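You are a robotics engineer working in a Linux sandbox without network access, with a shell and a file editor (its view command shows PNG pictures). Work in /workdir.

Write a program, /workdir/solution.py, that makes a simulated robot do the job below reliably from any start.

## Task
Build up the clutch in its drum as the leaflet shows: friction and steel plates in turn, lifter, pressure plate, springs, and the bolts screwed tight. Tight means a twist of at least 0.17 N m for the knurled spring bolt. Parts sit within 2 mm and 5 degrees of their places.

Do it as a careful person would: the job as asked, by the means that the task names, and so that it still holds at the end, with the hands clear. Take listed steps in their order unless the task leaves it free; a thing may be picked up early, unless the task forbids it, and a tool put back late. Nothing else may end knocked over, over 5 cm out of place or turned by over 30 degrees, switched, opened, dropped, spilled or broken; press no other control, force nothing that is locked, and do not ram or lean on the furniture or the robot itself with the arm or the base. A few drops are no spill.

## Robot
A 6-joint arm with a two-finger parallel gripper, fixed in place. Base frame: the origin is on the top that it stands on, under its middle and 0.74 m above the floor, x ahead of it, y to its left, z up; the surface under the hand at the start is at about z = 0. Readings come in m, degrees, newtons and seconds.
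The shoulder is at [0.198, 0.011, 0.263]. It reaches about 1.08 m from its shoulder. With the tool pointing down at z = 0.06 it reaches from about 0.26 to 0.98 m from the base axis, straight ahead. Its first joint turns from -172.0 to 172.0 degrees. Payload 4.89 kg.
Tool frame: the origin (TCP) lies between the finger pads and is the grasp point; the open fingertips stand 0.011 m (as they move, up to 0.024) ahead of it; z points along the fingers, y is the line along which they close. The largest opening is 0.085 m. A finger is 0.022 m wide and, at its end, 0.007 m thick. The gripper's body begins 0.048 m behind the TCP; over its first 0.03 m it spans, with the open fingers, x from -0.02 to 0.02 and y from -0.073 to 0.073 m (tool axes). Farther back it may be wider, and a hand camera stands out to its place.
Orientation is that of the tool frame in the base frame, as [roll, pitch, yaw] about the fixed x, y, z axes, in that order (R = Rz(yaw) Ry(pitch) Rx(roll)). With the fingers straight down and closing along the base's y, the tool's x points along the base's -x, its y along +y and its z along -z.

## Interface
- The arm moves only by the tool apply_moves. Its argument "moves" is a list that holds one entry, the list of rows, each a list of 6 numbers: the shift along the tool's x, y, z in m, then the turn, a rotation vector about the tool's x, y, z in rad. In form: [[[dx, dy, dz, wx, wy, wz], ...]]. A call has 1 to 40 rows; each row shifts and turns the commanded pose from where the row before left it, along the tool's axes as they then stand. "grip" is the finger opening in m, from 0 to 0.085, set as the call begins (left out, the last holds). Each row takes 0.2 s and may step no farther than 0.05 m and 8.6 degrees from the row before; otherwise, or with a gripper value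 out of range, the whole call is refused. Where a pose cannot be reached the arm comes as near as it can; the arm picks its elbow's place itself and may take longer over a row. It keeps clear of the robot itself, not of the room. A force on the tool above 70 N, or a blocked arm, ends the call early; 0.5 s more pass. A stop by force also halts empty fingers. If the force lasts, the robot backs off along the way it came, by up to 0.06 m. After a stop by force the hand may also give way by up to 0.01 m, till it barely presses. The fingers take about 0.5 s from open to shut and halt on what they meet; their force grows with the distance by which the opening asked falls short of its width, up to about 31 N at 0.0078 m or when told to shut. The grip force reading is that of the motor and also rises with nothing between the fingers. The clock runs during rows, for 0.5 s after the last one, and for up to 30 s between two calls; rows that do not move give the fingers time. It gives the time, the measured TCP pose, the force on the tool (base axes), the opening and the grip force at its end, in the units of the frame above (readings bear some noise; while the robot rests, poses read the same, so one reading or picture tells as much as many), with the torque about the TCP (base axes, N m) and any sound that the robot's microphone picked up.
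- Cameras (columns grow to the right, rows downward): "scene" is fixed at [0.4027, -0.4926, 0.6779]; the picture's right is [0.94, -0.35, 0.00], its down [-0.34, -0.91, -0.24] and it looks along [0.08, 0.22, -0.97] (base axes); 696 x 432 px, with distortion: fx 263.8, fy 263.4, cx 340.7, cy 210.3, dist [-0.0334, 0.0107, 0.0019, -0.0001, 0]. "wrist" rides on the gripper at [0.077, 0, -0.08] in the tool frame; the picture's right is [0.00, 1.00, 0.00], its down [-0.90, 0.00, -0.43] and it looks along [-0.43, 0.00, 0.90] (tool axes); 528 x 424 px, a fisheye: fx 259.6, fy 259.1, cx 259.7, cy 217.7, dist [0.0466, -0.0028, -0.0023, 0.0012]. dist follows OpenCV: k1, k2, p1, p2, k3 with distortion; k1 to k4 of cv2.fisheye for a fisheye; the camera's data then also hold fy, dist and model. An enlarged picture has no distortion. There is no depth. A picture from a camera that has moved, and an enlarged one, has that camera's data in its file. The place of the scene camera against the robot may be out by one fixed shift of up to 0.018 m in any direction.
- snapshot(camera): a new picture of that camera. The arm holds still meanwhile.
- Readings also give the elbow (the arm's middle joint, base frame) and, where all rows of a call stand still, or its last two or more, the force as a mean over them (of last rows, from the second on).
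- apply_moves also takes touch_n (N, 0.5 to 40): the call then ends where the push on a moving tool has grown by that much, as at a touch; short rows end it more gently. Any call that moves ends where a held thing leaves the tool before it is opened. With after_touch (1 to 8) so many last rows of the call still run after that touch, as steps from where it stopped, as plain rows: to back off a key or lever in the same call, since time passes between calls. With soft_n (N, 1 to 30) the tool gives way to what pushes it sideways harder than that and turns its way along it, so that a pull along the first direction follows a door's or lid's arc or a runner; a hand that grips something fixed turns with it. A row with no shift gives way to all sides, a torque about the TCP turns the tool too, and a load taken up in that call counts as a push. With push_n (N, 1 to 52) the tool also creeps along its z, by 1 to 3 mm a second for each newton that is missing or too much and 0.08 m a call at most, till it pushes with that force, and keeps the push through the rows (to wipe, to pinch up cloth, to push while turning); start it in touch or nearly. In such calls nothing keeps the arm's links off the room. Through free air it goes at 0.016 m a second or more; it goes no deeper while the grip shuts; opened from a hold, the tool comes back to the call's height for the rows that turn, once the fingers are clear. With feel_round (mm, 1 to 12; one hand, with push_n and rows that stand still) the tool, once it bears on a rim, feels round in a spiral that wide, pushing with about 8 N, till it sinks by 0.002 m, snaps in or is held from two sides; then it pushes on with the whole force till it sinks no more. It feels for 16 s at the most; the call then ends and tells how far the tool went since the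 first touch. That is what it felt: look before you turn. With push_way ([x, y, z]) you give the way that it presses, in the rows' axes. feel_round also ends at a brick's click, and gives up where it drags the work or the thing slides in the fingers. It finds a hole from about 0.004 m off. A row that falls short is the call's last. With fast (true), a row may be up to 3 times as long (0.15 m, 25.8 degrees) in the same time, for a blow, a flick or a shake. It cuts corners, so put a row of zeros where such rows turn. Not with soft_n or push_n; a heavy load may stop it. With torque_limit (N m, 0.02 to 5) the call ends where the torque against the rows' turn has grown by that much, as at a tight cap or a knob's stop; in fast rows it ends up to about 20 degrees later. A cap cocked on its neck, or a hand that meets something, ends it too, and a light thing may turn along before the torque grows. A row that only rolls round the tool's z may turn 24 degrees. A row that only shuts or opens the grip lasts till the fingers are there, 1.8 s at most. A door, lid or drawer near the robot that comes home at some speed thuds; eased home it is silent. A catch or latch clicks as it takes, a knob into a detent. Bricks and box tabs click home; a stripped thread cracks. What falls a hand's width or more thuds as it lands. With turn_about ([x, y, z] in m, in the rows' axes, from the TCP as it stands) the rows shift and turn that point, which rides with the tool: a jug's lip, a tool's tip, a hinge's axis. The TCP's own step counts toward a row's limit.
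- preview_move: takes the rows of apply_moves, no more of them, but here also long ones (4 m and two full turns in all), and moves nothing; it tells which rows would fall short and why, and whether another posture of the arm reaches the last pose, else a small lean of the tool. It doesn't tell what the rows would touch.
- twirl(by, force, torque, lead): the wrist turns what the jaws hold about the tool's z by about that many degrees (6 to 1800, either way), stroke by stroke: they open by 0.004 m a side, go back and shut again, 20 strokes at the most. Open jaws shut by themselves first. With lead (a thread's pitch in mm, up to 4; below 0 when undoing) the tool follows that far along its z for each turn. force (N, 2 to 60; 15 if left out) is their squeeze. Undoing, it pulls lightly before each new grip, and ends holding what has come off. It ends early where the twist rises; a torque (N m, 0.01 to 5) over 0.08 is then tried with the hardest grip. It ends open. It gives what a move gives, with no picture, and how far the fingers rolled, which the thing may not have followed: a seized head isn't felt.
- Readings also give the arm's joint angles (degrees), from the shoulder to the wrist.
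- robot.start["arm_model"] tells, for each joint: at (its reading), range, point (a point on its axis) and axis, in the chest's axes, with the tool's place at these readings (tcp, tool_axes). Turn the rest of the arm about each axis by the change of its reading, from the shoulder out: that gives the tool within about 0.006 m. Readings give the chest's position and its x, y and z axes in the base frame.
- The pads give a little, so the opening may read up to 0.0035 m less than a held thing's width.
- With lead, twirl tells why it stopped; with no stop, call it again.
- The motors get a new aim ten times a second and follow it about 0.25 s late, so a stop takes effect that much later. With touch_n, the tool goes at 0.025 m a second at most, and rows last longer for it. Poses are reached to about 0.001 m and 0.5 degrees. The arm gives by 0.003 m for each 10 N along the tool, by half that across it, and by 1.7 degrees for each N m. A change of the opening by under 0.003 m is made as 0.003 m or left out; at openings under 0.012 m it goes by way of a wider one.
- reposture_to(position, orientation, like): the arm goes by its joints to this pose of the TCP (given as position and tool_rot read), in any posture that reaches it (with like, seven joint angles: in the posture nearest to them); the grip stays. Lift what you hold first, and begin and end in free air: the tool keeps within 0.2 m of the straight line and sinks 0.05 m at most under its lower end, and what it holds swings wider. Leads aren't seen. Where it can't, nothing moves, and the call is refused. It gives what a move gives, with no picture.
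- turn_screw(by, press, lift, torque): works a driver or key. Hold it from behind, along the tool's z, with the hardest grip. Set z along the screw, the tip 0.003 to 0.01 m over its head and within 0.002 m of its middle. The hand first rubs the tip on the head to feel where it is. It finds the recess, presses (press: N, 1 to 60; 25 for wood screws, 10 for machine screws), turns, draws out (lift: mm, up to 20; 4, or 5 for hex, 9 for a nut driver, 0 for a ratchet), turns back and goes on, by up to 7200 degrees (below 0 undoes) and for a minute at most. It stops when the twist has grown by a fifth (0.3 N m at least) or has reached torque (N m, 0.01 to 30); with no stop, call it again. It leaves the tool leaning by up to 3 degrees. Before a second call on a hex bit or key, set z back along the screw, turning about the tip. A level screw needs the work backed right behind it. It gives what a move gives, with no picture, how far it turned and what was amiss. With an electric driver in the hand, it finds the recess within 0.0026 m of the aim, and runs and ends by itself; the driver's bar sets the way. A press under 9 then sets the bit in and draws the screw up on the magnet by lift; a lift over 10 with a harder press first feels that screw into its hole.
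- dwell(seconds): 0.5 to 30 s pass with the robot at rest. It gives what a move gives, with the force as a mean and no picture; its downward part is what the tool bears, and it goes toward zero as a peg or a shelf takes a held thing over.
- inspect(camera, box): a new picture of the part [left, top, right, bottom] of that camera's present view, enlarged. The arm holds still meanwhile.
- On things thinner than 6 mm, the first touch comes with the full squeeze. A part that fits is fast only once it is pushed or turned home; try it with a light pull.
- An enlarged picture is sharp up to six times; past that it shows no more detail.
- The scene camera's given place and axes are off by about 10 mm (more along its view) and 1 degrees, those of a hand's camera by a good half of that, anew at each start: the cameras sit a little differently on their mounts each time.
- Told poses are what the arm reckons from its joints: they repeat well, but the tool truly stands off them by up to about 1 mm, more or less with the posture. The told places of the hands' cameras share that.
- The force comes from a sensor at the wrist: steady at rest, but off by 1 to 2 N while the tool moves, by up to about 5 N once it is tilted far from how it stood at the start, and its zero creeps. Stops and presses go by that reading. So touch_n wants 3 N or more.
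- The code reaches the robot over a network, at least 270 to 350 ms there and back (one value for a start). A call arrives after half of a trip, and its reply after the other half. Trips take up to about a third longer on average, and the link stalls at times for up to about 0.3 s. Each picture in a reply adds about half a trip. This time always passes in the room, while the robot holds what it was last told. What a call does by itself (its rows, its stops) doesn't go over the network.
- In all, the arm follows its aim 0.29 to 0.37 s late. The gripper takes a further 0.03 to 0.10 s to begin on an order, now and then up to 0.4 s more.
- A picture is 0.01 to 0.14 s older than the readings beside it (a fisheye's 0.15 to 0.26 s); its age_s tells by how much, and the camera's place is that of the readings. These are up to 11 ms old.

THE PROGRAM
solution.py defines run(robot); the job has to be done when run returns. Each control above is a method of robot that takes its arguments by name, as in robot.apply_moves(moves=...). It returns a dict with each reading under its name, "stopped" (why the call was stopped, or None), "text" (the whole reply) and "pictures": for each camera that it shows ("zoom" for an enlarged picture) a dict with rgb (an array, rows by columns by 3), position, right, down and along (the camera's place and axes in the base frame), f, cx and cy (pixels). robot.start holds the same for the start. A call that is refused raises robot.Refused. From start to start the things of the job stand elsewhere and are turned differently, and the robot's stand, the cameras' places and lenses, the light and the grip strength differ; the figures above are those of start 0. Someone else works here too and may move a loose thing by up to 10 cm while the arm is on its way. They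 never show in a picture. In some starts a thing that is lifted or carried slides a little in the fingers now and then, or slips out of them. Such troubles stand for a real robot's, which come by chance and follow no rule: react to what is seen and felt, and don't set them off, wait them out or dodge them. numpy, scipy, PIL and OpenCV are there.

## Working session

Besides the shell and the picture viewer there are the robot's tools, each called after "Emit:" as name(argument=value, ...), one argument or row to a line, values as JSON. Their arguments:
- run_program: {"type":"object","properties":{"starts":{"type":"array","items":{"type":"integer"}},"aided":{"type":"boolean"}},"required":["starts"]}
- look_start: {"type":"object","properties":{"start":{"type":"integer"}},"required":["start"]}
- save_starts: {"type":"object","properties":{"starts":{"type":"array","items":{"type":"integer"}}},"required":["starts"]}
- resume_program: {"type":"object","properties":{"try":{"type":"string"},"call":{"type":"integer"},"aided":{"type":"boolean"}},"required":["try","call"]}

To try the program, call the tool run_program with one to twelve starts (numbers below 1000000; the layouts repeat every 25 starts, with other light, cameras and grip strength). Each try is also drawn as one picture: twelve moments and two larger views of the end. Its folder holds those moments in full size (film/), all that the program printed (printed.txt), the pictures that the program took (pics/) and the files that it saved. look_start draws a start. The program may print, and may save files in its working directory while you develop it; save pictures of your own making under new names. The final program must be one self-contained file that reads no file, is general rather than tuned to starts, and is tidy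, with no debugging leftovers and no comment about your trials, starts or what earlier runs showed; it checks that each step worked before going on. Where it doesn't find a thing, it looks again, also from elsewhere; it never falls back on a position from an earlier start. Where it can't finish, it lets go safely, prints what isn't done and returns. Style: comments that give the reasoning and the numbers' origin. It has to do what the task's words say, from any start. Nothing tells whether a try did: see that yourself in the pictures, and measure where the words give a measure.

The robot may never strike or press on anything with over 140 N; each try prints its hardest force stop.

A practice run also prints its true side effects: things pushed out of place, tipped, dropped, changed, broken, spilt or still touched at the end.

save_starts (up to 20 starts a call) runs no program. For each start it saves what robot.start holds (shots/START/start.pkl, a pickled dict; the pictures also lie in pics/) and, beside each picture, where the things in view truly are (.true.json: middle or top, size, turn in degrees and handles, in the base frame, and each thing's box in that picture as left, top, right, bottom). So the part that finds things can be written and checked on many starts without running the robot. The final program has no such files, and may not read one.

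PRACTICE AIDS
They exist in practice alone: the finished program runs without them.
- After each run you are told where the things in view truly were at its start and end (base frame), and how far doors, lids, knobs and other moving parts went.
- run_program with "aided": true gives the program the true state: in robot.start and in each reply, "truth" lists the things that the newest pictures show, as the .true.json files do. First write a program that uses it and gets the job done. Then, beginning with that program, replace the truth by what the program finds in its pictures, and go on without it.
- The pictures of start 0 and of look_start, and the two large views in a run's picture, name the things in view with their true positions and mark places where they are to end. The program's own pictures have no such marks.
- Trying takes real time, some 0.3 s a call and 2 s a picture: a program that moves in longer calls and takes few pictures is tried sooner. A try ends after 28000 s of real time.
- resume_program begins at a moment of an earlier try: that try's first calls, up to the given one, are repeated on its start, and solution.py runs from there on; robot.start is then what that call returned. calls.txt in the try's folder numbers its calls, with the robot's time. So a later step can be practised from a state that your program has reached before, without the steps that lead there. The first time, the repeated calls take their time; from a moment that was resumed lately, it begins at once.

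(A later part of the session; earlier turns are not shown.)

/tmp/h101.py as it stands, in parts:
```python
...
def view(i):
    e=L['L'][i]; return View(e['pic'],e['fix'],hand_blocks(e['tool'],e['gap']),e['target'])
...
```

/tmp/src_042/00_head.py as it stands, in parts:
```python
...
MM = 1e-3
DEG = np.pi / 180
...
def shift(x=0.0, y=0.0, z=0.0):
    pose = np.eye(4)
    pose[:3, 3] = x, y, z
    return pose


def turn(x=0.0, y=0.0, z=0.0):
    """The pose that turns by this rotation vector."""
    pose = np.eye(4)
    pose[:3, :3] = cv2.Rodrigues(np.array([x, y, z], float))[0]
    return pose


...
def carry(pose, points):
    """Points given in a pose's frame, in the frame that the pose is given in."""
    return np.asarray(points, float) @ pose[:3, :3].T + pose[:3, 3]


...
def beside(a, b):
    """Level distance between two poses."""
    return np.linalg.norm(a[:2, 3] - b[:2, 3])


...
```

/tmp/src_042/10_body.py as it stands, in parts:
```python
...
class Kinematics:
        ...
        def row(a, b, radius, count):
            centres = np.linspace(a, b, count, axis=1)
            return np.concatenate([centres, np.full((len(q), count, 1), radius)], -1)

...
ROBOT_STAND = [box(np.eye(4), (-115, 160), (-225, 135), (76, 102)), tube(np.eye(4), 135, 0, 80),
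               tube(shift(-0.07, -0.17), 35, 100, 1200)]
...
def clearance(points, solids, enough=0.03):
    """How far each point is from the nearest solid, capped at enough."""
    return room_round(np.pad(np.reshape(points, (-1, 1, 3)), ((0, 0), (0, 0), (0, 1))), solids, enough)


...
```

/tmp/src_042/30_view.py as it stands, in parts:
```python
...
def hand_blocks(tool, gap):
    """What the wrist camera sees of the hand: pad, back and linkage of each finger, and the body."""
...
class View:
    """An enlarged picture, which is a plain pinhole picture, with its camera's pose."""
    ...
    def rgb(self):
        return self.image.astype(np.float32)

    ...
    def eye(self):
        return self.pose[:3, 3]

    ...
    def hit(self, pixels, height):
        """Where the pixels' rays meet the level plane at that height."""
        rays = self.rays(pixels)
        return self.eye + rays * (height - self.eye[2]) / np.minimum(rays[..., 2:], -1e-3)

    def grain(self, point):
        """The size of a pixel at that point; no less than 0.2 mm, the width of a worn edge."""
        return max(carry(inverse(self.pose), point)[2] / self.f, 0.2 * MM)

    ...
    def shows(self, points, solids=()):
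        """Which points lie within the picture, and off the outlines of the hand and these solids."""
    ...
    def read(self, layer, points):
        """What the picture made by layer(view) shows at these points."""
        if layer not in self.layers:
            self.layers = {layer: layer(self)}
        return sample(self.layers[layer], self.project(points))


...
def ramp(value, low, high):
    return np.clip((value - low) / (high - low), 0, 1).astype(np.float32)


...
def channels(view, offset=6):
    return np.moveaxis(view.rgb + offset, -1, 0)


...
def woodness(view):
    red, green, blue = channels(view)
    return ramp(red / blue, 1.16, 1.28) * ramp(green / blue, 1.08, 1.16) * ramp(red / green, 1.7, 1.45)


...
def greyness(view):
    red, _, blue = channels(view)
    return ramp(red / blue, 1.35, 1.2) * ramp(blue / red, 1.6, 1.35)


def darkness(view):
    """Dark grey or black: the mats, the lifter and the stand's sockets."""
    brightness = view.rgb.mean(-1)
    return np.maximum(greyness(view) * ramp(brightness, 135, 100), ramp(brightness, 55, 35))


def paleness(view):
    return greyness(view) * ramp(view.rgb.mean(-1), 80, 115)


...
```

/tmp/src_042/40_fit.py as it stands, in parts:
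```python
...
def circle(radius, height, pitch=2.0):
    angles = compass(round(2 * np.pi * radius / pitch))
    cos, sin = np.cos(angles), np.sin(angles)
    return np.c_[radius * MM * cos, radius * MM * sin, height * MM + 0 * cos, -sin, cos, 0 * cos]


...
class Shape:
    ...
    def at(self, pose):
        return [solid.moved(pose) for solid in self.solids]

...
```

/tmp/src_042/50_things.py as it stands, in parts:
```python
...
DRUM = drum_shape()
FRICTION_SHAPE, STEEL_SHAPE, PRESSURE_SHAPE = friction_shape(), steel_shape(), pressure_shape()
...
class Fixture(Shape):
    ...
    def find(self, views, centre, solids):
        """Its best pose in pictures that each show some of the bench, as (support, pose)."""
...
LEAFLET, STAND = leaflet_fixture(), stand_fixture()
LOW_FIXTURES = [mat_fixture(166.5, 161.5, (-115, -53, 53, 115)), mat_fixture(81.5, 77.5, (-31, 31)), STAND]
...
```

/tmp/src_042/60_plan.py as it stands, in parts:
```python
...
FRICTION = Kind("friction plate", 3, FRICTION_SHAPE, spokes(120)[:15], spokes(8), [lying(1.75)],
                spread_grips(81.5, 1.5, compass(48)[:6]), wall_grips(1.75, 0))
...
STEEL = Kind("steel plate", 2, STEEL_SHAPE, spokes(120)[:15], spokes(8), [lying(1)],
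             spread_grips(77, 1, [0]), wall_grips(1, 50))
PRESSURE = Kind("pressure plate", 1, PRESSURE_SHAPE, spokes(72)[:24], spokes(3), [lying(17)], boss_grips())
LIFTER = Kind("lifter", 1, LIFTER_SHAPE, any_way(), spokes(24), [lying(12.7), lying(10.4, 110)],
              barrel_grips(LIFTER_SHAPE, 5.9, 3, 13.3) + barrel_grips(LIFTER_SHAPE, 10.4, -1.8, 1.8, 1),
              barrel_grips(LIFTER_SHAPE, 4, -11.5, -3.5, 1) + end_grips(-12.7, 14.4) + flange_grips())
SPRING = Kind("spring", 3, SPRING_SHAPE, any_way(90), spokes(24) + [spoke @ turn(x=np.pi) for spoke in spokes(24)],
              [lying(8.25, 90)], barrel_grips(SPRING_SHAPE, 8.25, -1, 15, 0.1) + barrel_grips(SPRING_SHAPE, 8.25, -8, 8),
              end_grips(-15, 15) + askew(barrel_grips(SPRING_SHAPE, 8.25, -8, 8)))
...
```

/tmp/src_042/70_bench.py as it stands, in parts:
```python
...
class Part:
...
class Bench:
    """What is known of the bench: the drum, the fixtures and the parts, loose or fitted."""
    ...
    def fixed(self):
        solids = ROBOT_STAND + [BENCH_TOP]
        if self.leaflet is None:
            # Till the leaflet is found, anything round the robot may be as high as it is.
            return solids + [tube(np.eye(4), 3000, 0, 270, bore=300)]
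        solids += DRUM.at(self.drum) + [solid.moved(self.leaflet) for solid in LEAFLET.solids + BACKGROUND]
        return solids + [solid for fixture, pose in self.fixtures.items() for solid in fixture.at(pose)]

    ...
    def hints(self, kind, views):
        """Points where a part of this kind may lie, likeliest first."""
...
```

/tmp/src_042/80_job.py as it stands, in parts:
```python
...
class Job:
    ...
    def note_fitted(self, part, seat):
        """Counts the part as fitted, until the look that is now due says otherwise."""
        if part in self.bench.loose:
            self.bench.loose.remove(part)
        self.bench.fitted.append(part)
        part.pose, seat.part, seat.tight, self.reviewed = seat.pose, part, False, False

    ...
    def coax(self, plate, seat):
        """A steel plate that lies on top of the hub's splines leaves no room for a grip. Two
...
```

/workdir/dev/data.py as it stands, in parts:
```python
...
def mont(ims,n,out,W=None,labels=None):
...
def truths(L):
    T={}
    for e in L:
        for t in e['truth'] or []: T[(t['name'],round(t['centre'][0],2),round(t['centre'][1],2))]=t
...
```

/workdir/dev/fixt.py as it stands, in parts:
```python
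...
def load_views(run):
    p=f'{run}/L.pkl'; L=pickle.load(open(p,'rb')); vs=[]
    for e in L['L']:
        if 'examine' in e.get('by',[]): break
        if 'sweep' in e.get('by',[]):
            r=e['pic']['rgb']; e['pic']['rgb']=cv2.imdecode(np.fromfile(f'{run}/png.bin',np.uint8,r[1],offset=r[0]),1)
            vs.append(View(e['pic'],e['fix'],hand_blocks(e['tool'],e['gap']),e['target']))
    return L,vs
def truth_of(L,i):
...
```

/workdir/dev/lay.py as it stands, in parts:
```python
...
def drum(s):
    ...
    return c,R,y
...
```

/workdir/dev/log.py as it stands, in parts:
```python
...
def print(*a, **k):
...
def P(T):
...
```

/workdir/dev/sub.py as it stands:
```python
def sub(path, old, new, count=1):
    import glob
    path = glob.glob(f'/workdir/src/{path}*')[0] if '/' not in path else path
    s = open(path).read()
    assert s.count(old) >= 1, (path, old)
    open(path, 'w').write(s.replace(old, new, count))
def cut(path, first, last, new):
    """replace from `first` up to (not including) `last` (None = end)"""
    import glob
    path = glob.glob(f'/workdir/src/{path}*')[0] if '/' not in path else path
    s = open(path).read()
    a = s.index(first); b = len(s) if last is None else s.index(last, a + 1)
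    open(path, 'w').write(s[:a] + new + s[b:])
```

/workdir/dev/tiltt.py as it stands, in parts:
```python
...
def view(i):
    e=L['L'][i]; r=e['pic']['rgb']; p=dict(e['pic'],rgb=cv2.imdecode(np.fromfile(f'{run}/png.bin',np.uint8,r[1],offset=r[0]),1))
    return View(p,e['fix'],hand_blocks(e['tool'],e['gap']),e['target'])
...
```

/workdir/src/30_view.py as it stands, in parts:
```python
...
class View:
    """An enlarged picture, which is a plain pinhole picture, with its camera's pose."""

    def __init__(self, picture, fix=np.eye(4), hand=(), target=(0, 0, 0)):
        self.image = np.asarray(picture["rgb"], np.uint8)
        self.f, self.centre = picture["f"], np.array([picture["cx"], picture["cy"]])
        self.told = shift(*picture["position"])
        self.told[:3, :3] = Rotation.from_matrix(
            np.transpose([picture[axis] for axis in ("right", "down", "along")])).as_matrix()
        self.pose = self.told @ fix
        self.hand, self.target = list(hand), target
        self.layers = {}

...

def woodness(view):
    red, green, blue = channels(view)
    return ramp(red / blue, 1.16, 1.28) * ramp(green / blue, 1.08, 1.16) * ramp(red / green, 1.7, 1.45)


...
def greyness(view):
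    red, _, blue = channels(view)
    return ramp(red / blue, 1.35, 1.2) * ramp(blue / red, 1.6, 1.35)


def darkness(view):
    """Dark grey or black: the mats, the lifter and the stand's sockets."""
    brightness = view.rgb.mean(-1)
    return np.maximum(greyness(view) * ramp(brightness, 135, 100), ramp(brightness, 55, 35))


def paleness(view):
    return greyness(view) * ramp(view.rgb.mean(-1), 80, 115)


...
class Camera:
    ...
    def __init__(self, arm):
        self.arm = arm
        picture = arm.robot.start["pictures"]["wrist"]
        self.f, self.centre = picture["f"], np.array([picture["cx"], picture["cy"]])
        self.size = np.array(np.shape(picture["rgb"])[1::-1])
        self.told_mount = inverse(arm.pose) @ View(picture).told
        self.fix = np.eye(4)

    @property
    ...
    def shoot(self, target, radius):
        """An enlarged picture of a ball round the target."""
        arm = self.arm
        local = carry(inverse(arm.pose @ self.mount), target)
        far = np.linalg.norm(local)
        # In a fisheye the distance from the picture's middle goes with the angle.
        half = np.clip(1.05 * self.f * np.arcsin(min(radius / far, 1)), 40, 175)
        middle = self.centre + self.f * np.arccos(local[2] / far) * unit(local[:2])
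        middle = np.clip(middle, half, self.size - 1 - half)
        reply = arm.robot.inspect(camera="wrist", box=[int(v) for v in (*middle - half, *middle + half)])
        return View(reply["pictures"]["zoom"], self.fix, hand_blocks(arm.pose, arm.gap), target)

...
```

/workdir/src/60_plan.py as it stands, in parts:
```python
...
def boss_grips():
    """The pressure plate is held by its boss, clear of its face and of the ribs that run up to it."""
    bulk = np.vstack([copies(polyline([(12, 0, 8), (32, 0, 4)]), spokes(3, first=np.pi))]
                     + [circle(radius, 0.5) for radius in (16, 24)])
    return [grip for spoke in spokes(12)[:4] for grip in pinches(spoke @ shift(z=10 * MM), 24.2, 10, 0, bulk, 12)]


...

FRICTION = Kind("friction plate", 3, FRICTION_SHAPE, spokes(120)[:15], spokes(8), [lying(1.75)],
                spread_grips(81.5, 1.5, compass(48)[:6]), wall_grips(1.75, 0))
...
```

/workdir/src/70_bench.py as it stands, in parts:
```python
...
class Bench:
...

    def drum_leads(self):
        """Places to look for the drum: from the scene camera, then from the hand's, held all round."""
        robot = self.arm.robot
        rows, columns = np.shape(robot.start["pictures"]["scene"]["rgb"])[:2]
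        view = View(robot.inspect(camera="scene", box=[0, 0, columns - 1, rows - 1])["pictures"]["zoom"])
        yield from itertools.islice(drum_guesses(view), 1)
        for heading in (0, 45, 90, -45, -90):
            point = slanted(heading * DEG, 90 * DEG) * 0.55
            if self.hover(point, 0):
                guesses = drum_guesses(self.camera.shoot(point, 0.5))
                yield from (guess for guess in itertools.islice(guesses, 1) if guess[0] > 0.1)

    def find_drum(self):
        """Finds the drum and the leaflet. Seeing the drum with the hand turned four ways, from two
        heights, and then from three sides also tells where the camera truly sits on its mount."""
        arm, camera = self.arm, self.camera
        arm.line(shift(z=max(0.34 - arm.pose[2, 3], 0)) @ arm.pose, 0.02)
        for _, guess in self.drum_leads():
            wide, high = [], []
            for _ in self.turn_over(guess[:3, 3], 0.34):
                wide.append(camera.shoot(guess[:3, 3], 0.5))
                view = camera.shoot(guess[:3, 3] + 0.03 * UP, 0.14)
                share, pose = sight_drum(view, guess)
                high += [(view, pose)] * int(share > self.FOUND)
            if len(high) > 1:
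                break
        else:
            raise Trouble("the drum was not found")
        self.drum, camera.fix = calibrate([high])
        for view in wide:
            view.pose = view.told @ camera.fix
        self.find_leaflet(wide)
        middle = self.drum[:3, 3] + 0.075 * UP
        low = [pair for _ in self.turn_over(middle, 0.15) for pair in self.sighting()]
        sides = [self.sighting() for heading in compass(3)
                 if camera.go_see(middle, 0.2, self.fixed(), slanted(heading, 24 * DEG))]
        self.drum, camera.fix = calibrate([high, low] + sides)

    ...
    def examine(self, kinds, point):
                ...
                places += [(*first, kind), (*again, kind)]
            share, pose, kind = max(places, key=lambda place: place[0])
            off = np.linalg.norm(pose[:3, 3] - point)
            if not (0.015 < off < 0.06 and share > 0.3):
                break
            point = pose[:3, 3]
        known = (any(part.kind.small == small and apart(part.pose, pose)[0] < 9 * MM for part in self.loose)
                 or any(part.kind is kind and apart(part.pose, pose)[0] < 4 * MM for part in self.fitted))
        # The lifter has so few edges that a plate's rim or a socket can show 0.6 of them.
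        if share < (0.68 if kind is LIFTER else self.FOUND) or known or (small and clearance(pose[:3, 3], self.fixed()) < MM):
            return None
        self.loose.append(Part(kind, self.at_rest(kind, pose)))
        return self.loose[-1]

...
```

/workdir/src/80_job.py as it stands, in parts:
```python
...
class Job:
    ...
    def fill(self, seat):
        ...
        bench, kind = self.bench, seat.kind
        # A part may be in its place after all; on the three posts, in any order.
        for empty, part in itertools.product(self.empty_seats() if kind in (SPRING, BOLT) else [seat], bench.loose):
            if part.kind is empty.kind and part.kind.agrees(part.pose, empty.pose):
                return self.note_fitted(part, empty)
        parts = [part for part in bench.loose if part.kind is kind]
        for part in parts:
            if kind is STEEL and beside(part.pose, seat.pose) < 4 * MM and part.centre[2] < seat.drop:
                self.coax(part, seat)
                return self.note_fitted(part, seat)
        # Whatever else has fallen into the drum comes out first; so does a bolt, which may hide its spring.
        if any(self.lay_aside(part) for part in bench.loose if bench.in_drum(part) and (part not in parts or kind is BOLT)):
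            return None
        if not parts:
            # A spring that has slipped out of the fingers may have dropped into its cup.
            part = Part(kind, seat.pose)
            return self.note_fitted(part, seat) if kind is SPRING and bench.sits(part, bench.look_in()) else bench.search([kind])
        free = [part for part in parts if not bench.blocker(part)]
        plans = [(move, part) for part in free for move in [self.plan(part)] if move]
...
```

View /tmp/a.png

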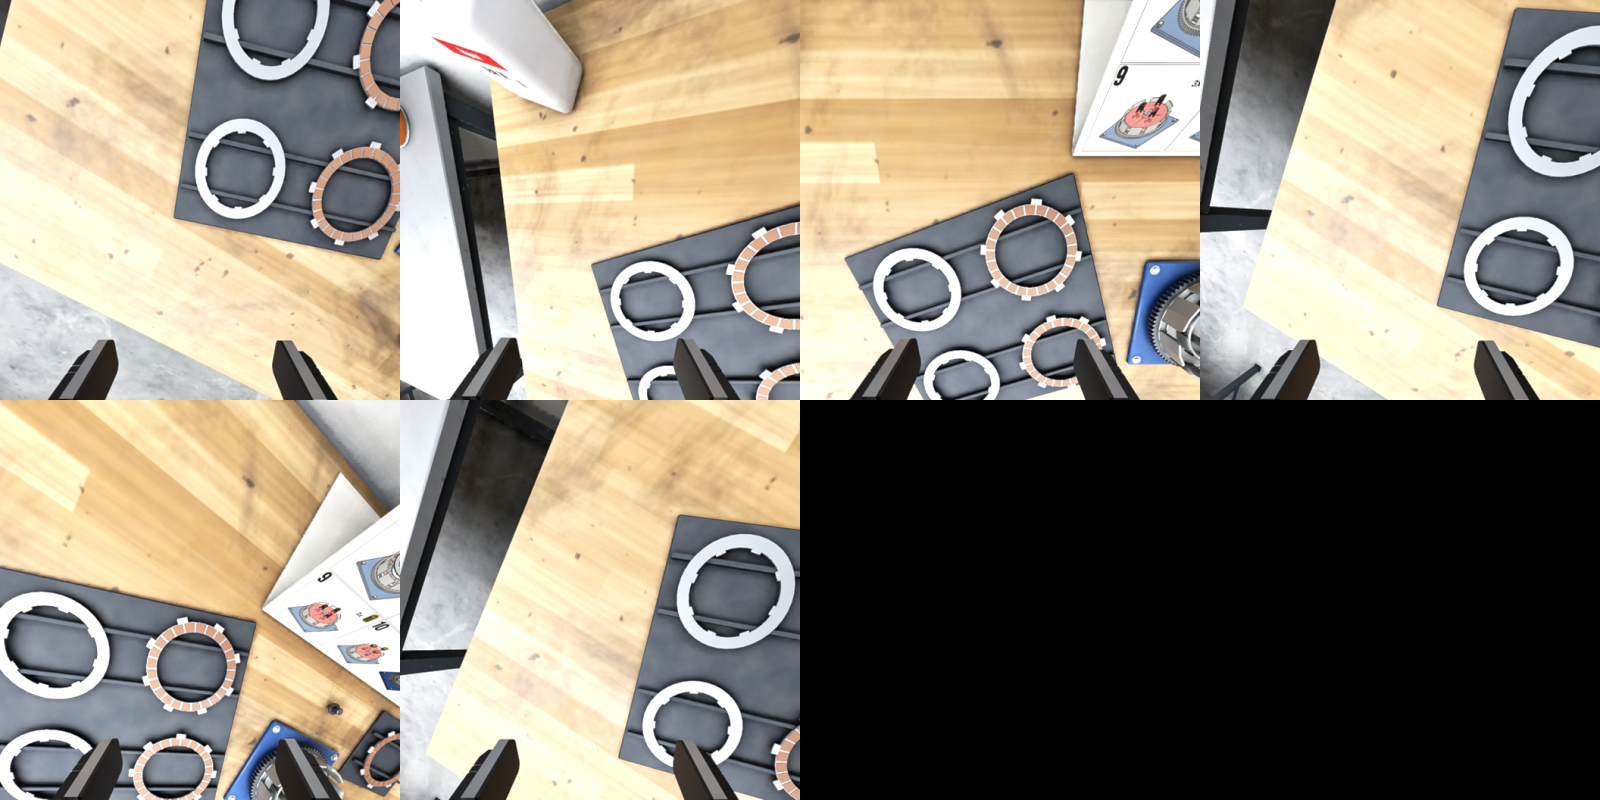

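```bash
cd /workdir && ls runs/*/png.bin | sed 's/runs.//; s/.png.bin//' | tr '\n' ' '; cat dev/ld.py; cat > dev/light.py <<'E'
exec(open('/workdir/dev/fixt.py').read().split("if __name__")[0])
import glob
def all_runs():
    R={}
    for p in sorted(glob.glob('/workdir/runs/0[2-9]*/png.bin')):
        r=p[:-8]; n=int(r.split('/')[-1][:3])
        if n>=27 and os.path.exists(r+'/L.pkl') and os.path.getsize(p)>8e6 and not 35<=n<=40: R[int(r.split('start')[1])]=r
    return R
import os
if __name__=='__main__':
  for s,run in sorted(all_runs().items()):
    try: L,vs=load_views(run)
    except Exception as e: print(s,e); continue
    if not vs: continue
    T=truths(L['L'][:45]); row=[]
    br=lambda v:v.rgb.mean(-1)
    W=[np.median(br(v)[woodness(v)>0.8]) if (woodness(v)>0.8).any() else 0 for v in vs]
    def stat(P):
        out=[]
        for v,w in zip(vs,W):
            k=v.shows(P)
            if k.mean()>0.5: b=np.median(v.read(br,P[k])); out.append((b,b/w))
        return out
    st=[x for t in T if 'steel' in t['name'] for x in stat(carry(shift(*t['centre']),circle(55,0)[:,:3]))]
    mt=[x for t in T if 'plate' in t['name'] and 'press' not in t['name'] for x in stat(carry(shift(*t['centre']),circle(20,-9)[:,:3]))]
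    lf=[x for t in T if 'lifter' in t['name'] for x in stat(carry(shift(*t['centre']),circle(4,0,.5)[:,:3]))]
    f=lambda a:'%3d-%3d %.2f-%.2f'%(min(x[0] for x in a),max(x[0] for x in a),min(x[1] for x in a),max(x[1] for x in a)) if a else '-'
    wc=np.median(np.vstack([v.rgb[woodness(v)>0.3] for v in vs]),0)
    print(s,'wood %d-%d'%(min(W),max(W)),wc,'steel',f(st),'mat',f(mt),'lifter',f(lf),flush=True)
E
OMP_NUM_THREADS=1 python dev/light.py
```

```text
031_start50 031_start51 031_start52 031_start55 031_start60 031_start61 031_start62 031_start64 031_start66 031_start67 031_start68 031_start69 032_start53 032_start54 032_start56 032_start58 032_start59 032_start63 032_start70 032_start71 032_start72 032_start73 032_start74 032_start85 033_start29 033_start31 033_start32 033_start33 033_start34 033_start35 033_start37 033_start38 033_start46 033_start47 033_start48 033_start49 034_start29 034_start31 034_start33 034_start34 034_start35 034_start37 034_start46 034_start48 034_start49 041_start29 041_start31 041_start33 041_start34 041_start35 041_start46 041_start48 041_start49 043_start101 import os,pickle,time,sys,json,glob
exec(''.join(open(f'/workdir/src/{f}').read() for f in sorted(os.listdir('/workdir/src'))))
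np.set_printoptions(suppress=True,linewidth=200,legacy='1.25')
29 wood 96-160 [168. 141.  97.] steel  35-188 0.37-1.93 mat  34- 66 0.30-0.59 lifter  18-113 0.15-0.79
31 wood 139-167 [190. 164. 119.] steel 154-235 1.03-1.69 mat  56- 93 0.38-0.62 lifter  30- 59 0.21-0.36
32 wood 109-147 [165. 136.  96.] steel 135-213 1.00-1.85 mat  46- 83 0.34-0.64 lifter  19-128 0.14-0.90
33 wood 135-192 [187. 161. 119.] steel 168-250 1.03-1.50 mat  67-141 0.41-1.04 lifter  42- 74 0.25-0.47
34 wood 139-192 [191. 164. 118.] steel 191-236 0.99-1.64 mat  70-108 0.42-0.66 lifter  33- 69 0.23-0.47
35 wood 89-157 [166. 133.  91.] steel 105-179 0.81-2.01 mat  38- 63 0.29-0.61 lifter  19- 90 0.13-0.67
37 wood 79-142 [158. 126.  82.] steel  96-204 0.91-1.97 mat  42- 63 0.32-0.58 lifter  24- 36 0.19-0.28
38 wood 100-149 [166. 135.  92.] steel  59-227 0.57-1.81 mat  34-102 0.33-0.94 lifter  19- 36 0.18-0.27
46 wood 120-147 [163. 136.  99.] steel 167-225 1.21-1.55 mat  58- 82 0.46-0.60 lifter  21- 77 0.15-0.59
47 wood 117-160 [173. 147. 107.] steel 140-249 0.97-1.72 mat  48- 86 0.33-0.60 lifter  25- 47 0.18-0.34
48 wood 113-197 [182. 147. 104.] steel 209-254 1.06-1.65 mat  58-114 0.38-0.74 lifter  35- 66 0.26-0.54
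49 wood 145-178 [188. 169. 126.] steel 176-251 0.99-1.60 mat  70-100 0.41-0.65 lifter  78- 78 0.45-0.45
50 wood 75-145 [143. 118.  77.] steel 140-226 0.96-1.80 mat  54- 84 0.38-0.69 lifter  53- 82 0.42-0.69
51 wood 83-140 [149. 118.  77.] steel 133-210 0.99-2.05 mat  46- 68 0.37-0.65 lifter  23- 61 0.20-0.58
52 wood 110-143 [159. 134.  94.] steel 147-190 1.03-1.73 mat  53- 83 0.38-0.64 lifter   9- 18 0.07-0.14
53 wood 121-171 [173. 144. 101.] steel 171-249 1.01-1.75 mat  66-104 0.41-0.70 lifter  46- 91 0.33-0.60
54 wood 115-159 [162. 137. 103.] steel  54-211 0.47-1.71 mat  50- 78 0.38-0.61 lifter  29- 44 0.24-0.35
55 wood 60-152 [162. 136.  92.] steel  20-249 0.34-1.72 mat  13-107 0.22-1.24 lifter  54- 67 0.40-1.10
56 wood 110-154 [163. 137.  98.] steel 139-206 1.03-1.87 mat  47- 73 0.36-0.58 lifter  26-161 0.17-1.23
58 wood 112-168 [171. 136.  93.] steel 100-254 0.86-1.73 mat  57-140 0.42-1.19 lifter  38- 57 0.33-0.40
59 wood 117-159 [168. 144. 102.] steel 130-215 0.98-1.83 mat  53- 75 0.40-0.64 lifter  29- 48 0.23-0.31
61 wood 104-134 [140. 124.  91.] steel 138-198 1.10-1.71 mat  53- 69 0.42-0.60 lifter  15-113 0.13-1.09
62 wood 82-143 [155. 120.  85.] steel 118-215 0.92-2.24 mat  38- 57 0.33-0.59 lifter  19- 58 0.15-0.48
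63 wood 95-162 [182. 143.  92.] steel 177-250 1.09-2.55 mat  66-159 0.44-1.12 lifter  31- 81 0.24-0.64
64 wood 93-154 [164. 124.  83.] steel 135-216 1.00-1.91 mat  48- 68 0.39-0.60 lifter  22- 55 0.19-0.36
66 wood 110-160 [165. 136.  89.] steel 154-218 0.97-1.89 mat  53- 76 0.36-0.66 lifter  22-111 0.19-0.97
67 wood 127-161 [173. 154. 119.] steel 152-227 1.03-1.78 mat  64-126 0.43-0.85 lifter  35-107 0.23-0.70
68 wood 45-176 [167. 146. 110.] steel   8-247 0.18-2.34 mat   8-111 0.18-1.76 lifter  37- 91 0.29-1.59
69 wood 75-126 [148. 118.  75.] steel 175-220 1.41-1.77 mat  52- 71 0.42-0.59 lifter  34- 41 0.32-0.33
70 wood 147-178 [188. 163. 116.] steel 202-254 1.14-1.70 mat  65-101 0.44-0.65 lifter  35- 89 0.21-0.59
71 wood 120-158 [172. 141. 101.] steel 181-204 1.34-1.66 mat  59- 76 0.46-0.54 lifter  25- 81 0.19-0.55
72 wood 103-129 [139. 118.  86.] steel  34-179 0.31-1.58 mat  42- 68 0.37-0.62 lifter  22- 35 0.17-0.30
73 wood 105-152 [151. 133.  97.] steel 133-216 0.96-1.66 mat  48- 95 0.37-0.75 lifter  53- 55 0.42-0.49
74 wood 145-180 [195. 158. 108.] steel 182-248 1.01-1.66 mat  80-100 0.44-0.68 lifter  26- 68 0.18-0.45
85 wood 90-137 [149. 124.  84.] steel 123-189 1.00-1.99 mat  41- 61 0.31-0.64 lifter  26- 94 0.23-0.74
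101 wood 149-215 [219. 181. 129.] steel 234-254 1.09-1.32 mat  97-165 0.48-0.82 lifter 114-114 0.57-0.57
```

```bash
cd /workdir && cat > dev/lightt.py <<'E'
exec(open('/workdir/dev/light.py').read().split("if __name__=='__main__':\n  for s,run")[0])
class A: pass
def light_of(vs): return np.median(np.concatenate([v.rgb.mean(-1)[woodness(v)>0.8][::7] for v in vs]))
G={'gain':1}
def darkness2(view):
    b=view.rgb.mean(-1)*G['gain']
    return np.maximum(greyness(view) * ramp(b, 135, 100), ramp(b, 55, 35))
def paleness2(view): return greyness(view) * ramp(view.rgb.mean(-1)*G['gain'], 80, 115)
darkness.__code__=darkness2.__code__; paleness.__code__=paleness2.__code__
def steelness(view):
    grey=greyness(view)*view.rgb.mean(-1)*G['gain']
    size=2*round(14*MM/view.grain(view.target))+1
    ground=cv2.morphologyEx(cv2.blur(grey,(3,3)),cv2.MORPH_OPEN,np.ones((size,size),np.uint8))
    return ramp(grey/np.maximum(ground,60),1.2,1.45)
def variants(v,g):
    w=View.__new__(View); w.__dict__.update(v.__dict__); w.layers={}; w.image=np.clip(v.image*g,0,255).astype(np.uint8); return w
def rank(b,kind,vs,T):
    seen,miss=[],0; left=list(T)
    for p in b.hints(kind,vs):
        if not left: break
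        if all(np.linalg.norm((p-o)[:2])>kind.size for o in seen):
            seen.append(p); hit=[t for t in left if np.linalg.norm((p-t)[:2])<(0.04 if not kind.small else 0.025)]
            if hit: left=[t for t in left if t is not hit[0]]; seen.append(hit[0])
            else: miss+=1
    return f'{miss}'+('!'*len(left))
if __name__=='__main__':
  R=all_runs()
  for s in map(int,sys.argv[1:]):
    L,vs0=load_views(R[s]); T=truths(L['L'][:24]); l0=light_of(vs0)
    arm=A(); arm.kin=A(); arm.kin.foot=np.zeros(3)
    for want in (l0, 95 if l0<135 else 190):
        vs=[variants(v,want/l0) for v in vs0]; out=[]
        for mode in ('old','new'):
            G['gain']=1 if mode=='old' else 135/light_of(vs)
            for v in vs: v.layers={}
            b=Bench(arm,None); b.drum,b.leaflet=L['drum'],L['leaflet']; row=[]
            for i,f in enumerate(LOW_FIXTURES):
                t=truth_of(L,i); tp=shift(*t['centre'][:2])@turn(z=t['yaw']*DEG)
                _sp=stencil_places; got=[]
                class Stop(Exception): pass
                def stencil_places(*a):
                    got.extend(itertools.islice(_sp(*a),4)); raise Stop
                try: f.find(vs,b.drum[:3,3],b.fixed())
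                except Stop: pass
                stencil_places=_sp
                row.append('%.2f/%.2f'%(max([s_ for s_,p in got if beside(p,tp)<0.015],default=0),max([s_ for s_,p in got if beside(p,tp)>=0.015],default=0)))
                b.fixtures[f]=tp
            st=[np.array(t['centre']) for t in T if 'steel' in t['name']]
            STEEL_SHAPE.paint=(paleness,50,61); row.append('st '+rank(b,STEEL,vs,st))
            if mode=='new': STEEL_SHAPE.paint=(steelness,50,61); row.append('th '+rank(b,STEEL,vs,st)); row.append('fr '+rank(b,FRICTION,vs,[np.array(t['centre']) for t in T if 'friction' in t['name']])); row.append('pr '+rank(b,PRESSURE,vs,[np.array(t['centre']) for t in T if 'pressure' in t['name']][-1:])); row.append('sp '+rank(b,SPRING,vs,[np.array(t['centre']) for t in T if 'spring' in t['name']]))
            out.append(' '.join(row))
        print(s,round(want),' | '.join(out),flush=True)
E
export OMP_NUM_THREADS=1; (timeout 560 python dev/lightt.py 101 72 33 37 63 85 48 35 > /tmp/l1.txt 2>&1 &) ; timeout 560 python dev/lightt.py 70 69 58 62 74 50 34 51 > /tmp/l2.txt 2>&1; sleep 5; cat /tmp/l1.txt /tmp/l2.txt
```

```text
101 175 0.04/0.03 0.55/0.02 0.50/0.13 st 3! | 0.12/0.04 0.63/0.03 0.51/0.13 st 0 th 0 fr 0 pr 0 sp 0
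101 190 0.01/0.03 0.43/0.01 0.45/0.11 st 4!! | 0.04/0.03 0.60/0.03 0.47/0.12 st 0 th 0 fr 0 pr 0 sp 0
72 115 0.59/0.04 0.76/0.10 0.44/0.08 st 0 | 0.58/0.04 0.75/0.10 0.47/0.09 st 0 th 0 fr 0 pr 0 sp 0
72 95 0.62/0.05 0.78/0.12 0.34/0.08 st 0 | 0.59/0.04 0.74/0.10 0.47/0.09 st 0 th 0 fr 0 pr 0 sp 0
33 156 0.55/0.20 0.64/0.29 0.59/0.11 st 0 | 0.67/0.24 0.66/0.43 0.60/0.11 st 0 th 0 fr 0 pr 0 sp 0
33 190 0.12/0.14 0.63/0.18 0.54/0.11 st 6!! | 0.41/0.24 0.65/0.41 0.60/0.11 st 0 th 0 fr 0 pr 0 sp 0
37 123 0.74/0.04 0.70/0.04 0.38/0.12 st 0 | 0.72/0.04 0.69/0.04 0.38/0.12 st 0 th 0 fr 0 pr 0 sp 0
37 95 0.80/0.05 0.75/0.07 0.32/0.11 st 0 | 0.73/0.04 0.70/0.04 0.38/0.12 st 0 th 0 fr 0 pr 0 sp 0
63 141 0.68/0.03 0.66/0.46 0.38/0.09 st 0 | 0.69/0.04 0.67/0.52 0.39/0.09 st 0 th 0 fr 0 pr 0 sp 0
63 190 0.40/0.03 0.62/0.15 0.35/0.10 st 1 | 0.68/0.04 0.67/0.51 0.40/0.09 st 0 th 0 fr 0 pr 0 sp 0
85 120 0.74/0.04 0.72/0.15 0.39/0.12 st 0 | 0.73/0.04 0.71/0.15 0.41/0.12 st 0 th 0 fr 0 pr 0 sp 0
85 95 0.78/0.05 0.75/0.16 0.32/0.10 st 0 | 0.73/0.04 0.71/0.15 0.41/0.12 st 0 th 0 fr 0 pr 0 sp 0
48 145 0.72/0.03 0.65/0.49 0.52/0.10 st 0 | 0.76/0.03 0.66/0.49 0.53/0.10 st 0 th 0 fr 0 pr 0 sp 0
48 190 0.14/0.03 0.61/0.50 0.46/0.10 st 8!! | 0.40/0.03 0.65/0.50 0.51/0.10 st 0 th 0 fr 0 pr 0 sp 0
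70 156 0.75/0.03 0.72/0.04 0.51/0.11 st 0 | 0.76/0.04 0.73/0.04 0.52/0.10 st 0 th 0 fr 0 pr 0 sp 0
70 190 0.60/0.03 0.70/0.04 0.49/0.13 st 1 | 0.75/0.03 0.73/0.04 0.52/0.10 st 0 th 0 fr 0 pr 0 sp 0
69 115 0.74/0.04 0.67/0.12 0.36/0.10 st 0 | 0.73/0.04 0.66/0.12 0.37/0.10 st 0 th 0 fr 0 pr 0 sp 0
69 95 0.77/0.06 0.69/0.12 0.31/0.09 st 0 | 0.73/0.04 0.66/0.12 0.37/0.10 st 0 th 0 fr 0 pr 0 sp 0
58 134 0.67/0.04 0.67/0.51 0.40/0.11 st 0 | 0.67/0.04 0.67/0.51 0.40/0.11 st 0 th 0 fr 0 pr 0 sp 0
58 95 0.71/0.07 0.72/0.47 0.35/0.11 st 0 | 0.67/0.04 0.67/0.47 0.40/0.11 st 0 th 0 fr 0 pr 0 sp 0
62 122 0.76/0.04 0.71/0.04 0.44/0.12 st 0 | 0.74/0.04 0.70/0.03 0.46/0.13 st 0 th 0 fr 0 pr 0 sp 0
62 95 0.81/0.05 0.75/0.07 0.34/0.11 st 0 | 0.74/0.04 0.70/0.03 0.46/0.12 st 0 th 0 fr 0 pr 0 sp 0
74 154 0.69/0.03 0.62/0.11 0.35/0.13 st 0 | 0.72/0.03 0.63/0.11 0.37/0.12 st 0 th 0 fr 0 pr 0 sp 0
74 190 0.42/0.02 0.61/0.09 0.29/0.13 st 0 | 0.71/0.03 0.63/0.11 0.37/0.12 st 0 th 0 fr 0 pr 0 sp 0
50 114 0.77/0.08 0.75/0.13 0.43/0.11 st 0 | 0.75/0.07 0.72/0.13 0.45/0.11 st 0 th 0 fr 0 pr 0 sp 0
50 95 0.80/0.11 0.79/0.21 0.38/0.10 st 0 | 0.75/0.07 0.72/0.13 0.45/0.11 st 0 th 0 fr 0 pr 0 sp 0
34 158 0.67/0.03 0.66/0.03 0.50/0.11 st 0 | 0.75/0.03 0.67/0.04 0.49/0.11 st 0 th 0 fr 0 pr 0 sp 0
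34 190 0.34/0.03 0.63/0.03 0.45/0.12 st 7! | 0.72/0.03 0.67/0.04 0.49/0.13 st 0 th 0 fr 0 pr 0 sp 0
51 116 0.74/0.04 0.71/0.15 0.41/0.11 st 0 | 0.73/0.04 0.70/0.12 0.43/0.11 st 0 th 0 fr 0 pr 0 sp 0
```

```bash
cd /workdir && python - <<'E'
exec(open('dev/sub.py').read())
sub('30','''    """An enlarged picture, which is a plain pinhole picture, with its camera's pose."""

    def __init__(self, picture, fix=np.eye(4), hand=(), target=(0, 0, 0)):''','''    """An enlarged picture, which is a plain pinhole picture, with its camera's pose. gain evens out
    the camera's exposure."""

    def __init__(self, picture, fix=np.eye(4), hand=(), target=(0, 0, 0), gain=1.0):''')
sub('30','self.hand, self.target = list(hand), target','self.hand, self.target, self.gain = list(hand), target, gain')
sub('30','''def darkness(view):
    """Dark grey or black: the mats, the lifter and the stand's sockets."""
    brightness = view.rgb.mean(-1)
    return np.maximum(greyness(view) * ramp(brightness, 135, 100), ramp(brightness, 55, 35))


def paleness(view):
    return greyness(view) * ramp(view.rgb.mean(-1), 80, 115)
''','''def brightness(view):
    return view.gain * view.rgb.mean(-1)


def gain_for(views):
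    """The gain that brings the bench's wood to its typical brightness."""
    wood = np.concatenate([view.rgb.mean(-1)[woodness(view) > 0.8] for view in views])
    return 135 / float(np.median(np.r_[wood, 135]))


def darkness(view):
    """Dark grey or black: the mats, the lifter and the stand's sockets."""
    return np.maximum(greyness(view) * ramp(brightness(view), 135, 100), ramp(brightness(view), 55, 35))


def paleness(view):
    return greyness(view) * ramp(brightness(view), 80, 115)
''')
sub('30','        self.fix = np.eye(4)\n','        self.fix, self.gain = np.eye(4), 1.0\n')
sub('30','hand_blocks(arm.pose, arm.gap), target)','hand_blocks(arm.pose, arm.gap), target, self.gain)')
sub('70','''        for view in wide:
            view.pose = view.told @ camera.fix
''','''        camera.gain = gain_for(wide)
        for view in wide:
            view.pose, view.gain = view.told @ camera.fix, camera.gain
''')
E
cat > /tmp/g.py <<'E'
exec(open('/workdir/dev/light.py').read().split("if __name__=='__main__':\n  for s,run")[0])
R=all_runs()
for s,run in sorted(R.items()):
    L,vs=load_views(run)
    if not vs: continue
    wide=[]
    for e in L['L'][:25]:
        if e.get('radius')==0.5 and 'drum_leads' not in e['by'] and 'find_leaflet' not in e['by']:
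            r=e['pic']['rgb']; e['pic']['rgb']=cv2.imdecode(np.fromfile(f'{run}/png.bin',np.uint8,r[1],offset=r[0]),1); wide.append(View(e['pic'],L['fix'],hand_blocks(e['tool'],e['gap']),e['target']))
    g=gain_for(wide)
    for v in wide: v.gain=g
    sh,pose=LEAFLET.find(wide,L['drum'][:3,3],ROBOT_STAND+DRUM.at(L['drum']))
    print(s,round(g,2),round(gain_for(vs),2),'leaflet',round(sh,2),round(beside(pose,L['leaflet'])/MM,1),flush=True)
    if s==101:
        for v in vs: v.gain=g
        mont([v.rgb for v in vs]+[np.dstack([woodness(v),darkness(v),paleness(v)])*255 for v in vs],7,'/tmp/a.png',W=260)
E
OMP_NUM_THREADS=1 python /tmp/g.py | paste - - -
```

```text
29 0.97 0.99 leaflet 0.98 2.0	31 0.83 0.85 leaflet 0.97 0.1	32 0.99 1.02 leaflet 0.98 0.2
33 0.85 0.87 leaflet 0.98 2.2	34 0.83 0.85 leaflet 0.96 0.8	35 1.06 1.03 leaflet 0.97 1.0
37 1.15 1.09 leaflet 0.97 1.1	38 1.09 1.02 leaflet 0.98 0.6	46 0.97 1.01 leaflet 0.97 1.2
47 0.96 0.94 leaflet 0.98 2.2	48 0.81 0.93 leaflet 0.95 1.2	49 0.84 0.85 leaflet 0.97 1.1
50 1.05 1.19 leaflet 0.98 0.5	51 1.13 1.16 leaflet 0.98 0.9	52 1.01 1.04 leaflet 0.97 0.6
53 0.92 0.97 leaflet 0.98 0.6	54 0.93 1.01 leaflet 0.98 2.0	55 0.96 1.03 leaflet 0.98 2.3
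56 0.98 1.01 leaflet 0.98 0.6	58 0.91 1.0 leaflet 0.84 3.9	59 0.93 0.98 leaflet 0.97 2.3
61 1.1 1.14 leaflet 0.96 0.1	62 1.08 1.11 leaflet 0.98 0.8	63 1.01 0.96 leaflet 0.97 2.6
64 1.03 1.07 leaflet 0.97 1.8	66 1.04 1.03 leaflet 0.97 0.7	67 0.9 0.91 leaflet 0.98 1.2
68 0.93 0.99 leaflet 0.98 1.5	69 1.13 1.17 leaflet 0.98 2.3	70 0.82 0.86 leaflet 0.98 1.2
71 0.89 0.97 leaflet 0.98 0.7	72 1.16 1.17 leaflet 0.97 0.1	73 1.04 1.07 leaflet 0.96 1.2
74 0.84 0.88 leaflet 0.98 1.0	85 1.1 1.12 leaflet 0.98 1.1	101 0.7 0.77 leaflet 0.97 0.1
```

View /tmp/a.png

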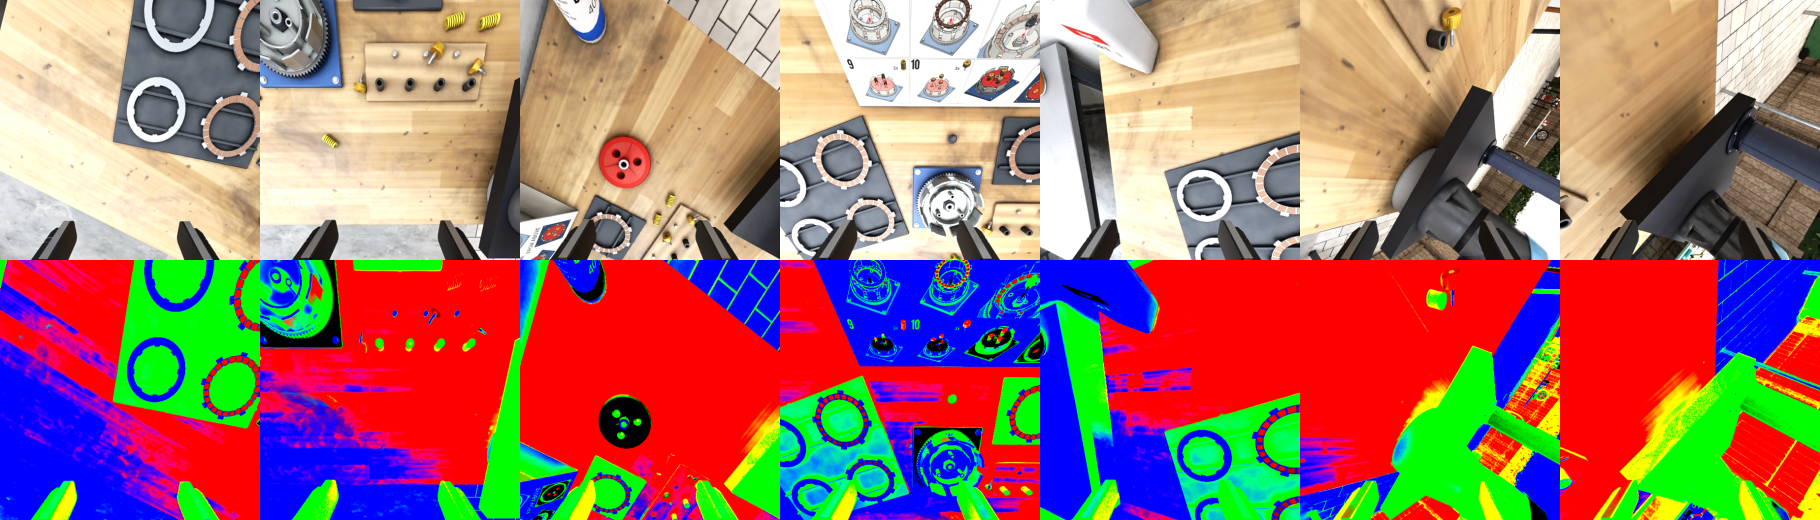

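```bash
cd /workdir && python - <<'E'
exec(open('dev/sub.py').read())
sub('30','''def woodness(view):
    red, green, blue = channels(view)
    return ramp(red / blue, 1.16, 1.28) * ramp(green / blue, 1.08, 1.16) * ramp(red / green, 1.7, 1.45)
''','''def unbleached(view):
    """Near white, a camera bleaches warm colours; this gives them back a tenth."""
    red, green, blue = channels(view)
    return red, green, blue / (1 + 0.1 * ramp(red, 230, 255))


def woodness(view):
    red, green, blue = unbleached(view)
    return ramp(red / blue, 1.16, 1.28) * ramp(green / blue, 1.08, 1.16) * ramp(red / green, 1.7, 1.45)
''')
sub('30','''    red, _, blue = channels(view)
    return ramp(red / blue, 1.35, 1.2)''','''    red, _, blue = unbleached(view)
    return ramp(red / blue, 1.35, 1.2)''')
sub('70','''        # The lifter has so few edges that a plate's rim or a socket can show 0.6 of them.
        if share < (0.68 if kind is LIFTER else self.FOUND) or known or (small and clearance(pose[:3, 3], self.fixed()) < MM):
            return None
''','''        # The hub's flange, 40 mm up, looks just like a steel plate; the lowest true one lies 5 mm higher.
        built_in = (clearance(pose[:3, 3], self.fixed()) < MM if small
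                    else kind is STEEL and beside(pose, self.drum) < 0.03 and pose[2, 3] < 0.043)
        # The lifter has so few edges that a plate's rim or a socket can show 0.6 of them.
        if share < (0.68 if kind is LIFTER else self.FOUND) or known or built_in:
            return None
''')
sub('80','''                self.coax(part, seat)
                return self.note_fitted(part, seat)
''','''                stuck = Part(kind, part.pose)
                self.note_fitted(part, seat)
                return self.coax(stuck, seat)
''')
E
OMP_NUM_THREADS=1 python /tmp/g.py | paste - - -; sed -i "s/vs.append(View(e\['pic'\],e\['fix'\],hand_blocks(e\['tool'\],e\['gap'\]),e\['target'\]))/&\n    for v in vs: v.gain=0.96*gain_for(vs)/" dev/fixt.py; sed -n 1,12p dev/fixt.py
```

```text
29 0.97 0.99 leaflet 0.98 2.0	31 0.83 0.85 leaflet 0.97 0.1	32 0.99 1.02 leaflet 0.98 0.2
33 0.85 0.87 leaflet 0.98 2.2	34 0.83 0.85 leaflet 0.96 0.8	35 1.06 1.03 leaflet 0.97 1.0
37 1.15 1.09 leaflet 0.97 1.1	38 1.09 1.02 leaflet 0.98 0.6	46 0.97 1.01 leaflet 0.97 1.2
47 0.96 0.94 leaflet 0.98 2.2	48 0.81 0.93 leaflet 0.95 1.2	49 0.83 0.84 leaflet 0.97 1.1
50 1.05 1.19 leaflet 0.98 0.5	51 1.13 1.16 leaflet 0.98 0.9	52 1.01 1.04 leaflet 0.97 0.6
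53 0.92 0.97 leaflet 0.98 0.6	54 0.93 1.01 leaflet 0.98 2.0	55 0.96 1.03 leaflet 0.98 2.3
56 0.98 1.01 leaflet 0.98 0.6	58 0.91 1.0 leaflet 0.84 3.9	59 0.93 0.98 leaflet 0.97 2.3
61 1.1 1.14 leaflet 0.96 0.1	62 1.08 1.11 leaflet 0.98 0.8	63 0.98 0.95 leaflet 0.97 2.6
64 1.03 1.07 leaflet 0.97 1.8	66 1.04 1.03 leaflet 0.97 0.7	67 0.9 0.91 leaflet 0.98 1.2
68 0.93 0.99 leaflet 0.98 1.5	69 1.13 1.17 leaflet 0.98 2.3	70 0.82 0.86 leaflet 0.98 1.2
71 0.89 0.97 leaflet 0.98 0.7	72 1.16 1.17 leaflet 0.97 0.1	73 1.04 1.07 leaflet 0.96 1.2
74 0.84 0.88 leaflet 0.98 1.0	85 1.1 1.12 leaflet 0.98 1.1	101 0.65 0.75 leaflet 0.97 0.1
exec(open('/workdir/dev/data.py').read())
def load_views(run):
    p=f'{run}/L.pkl'; L=pickle.load(open(p,'rb')); vs=[]
    for e in L['L']:
        if 'examine' in e.get('by',[]): break
        if 'sweep' in e.get('by',[]):
            r=e['pic']['rgb']; e['pic']['rgb']=cv2.imdecode(np.fromfile(f'{run}/png.bin',np.uint8,r[1],offset=r[0]),1)
            vs.append(View(e['pic'],e['fix'],hand_blocks(e['tool'],e['gap']),e['target']))
    for v in vs: v.gain=0.96*gain_for(vs)
    return L,vs
def truth_of(L,i):
    T=[t for t in truths(L['L']) if ('mat' if i<2 else 'stand') in t['name']]
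```

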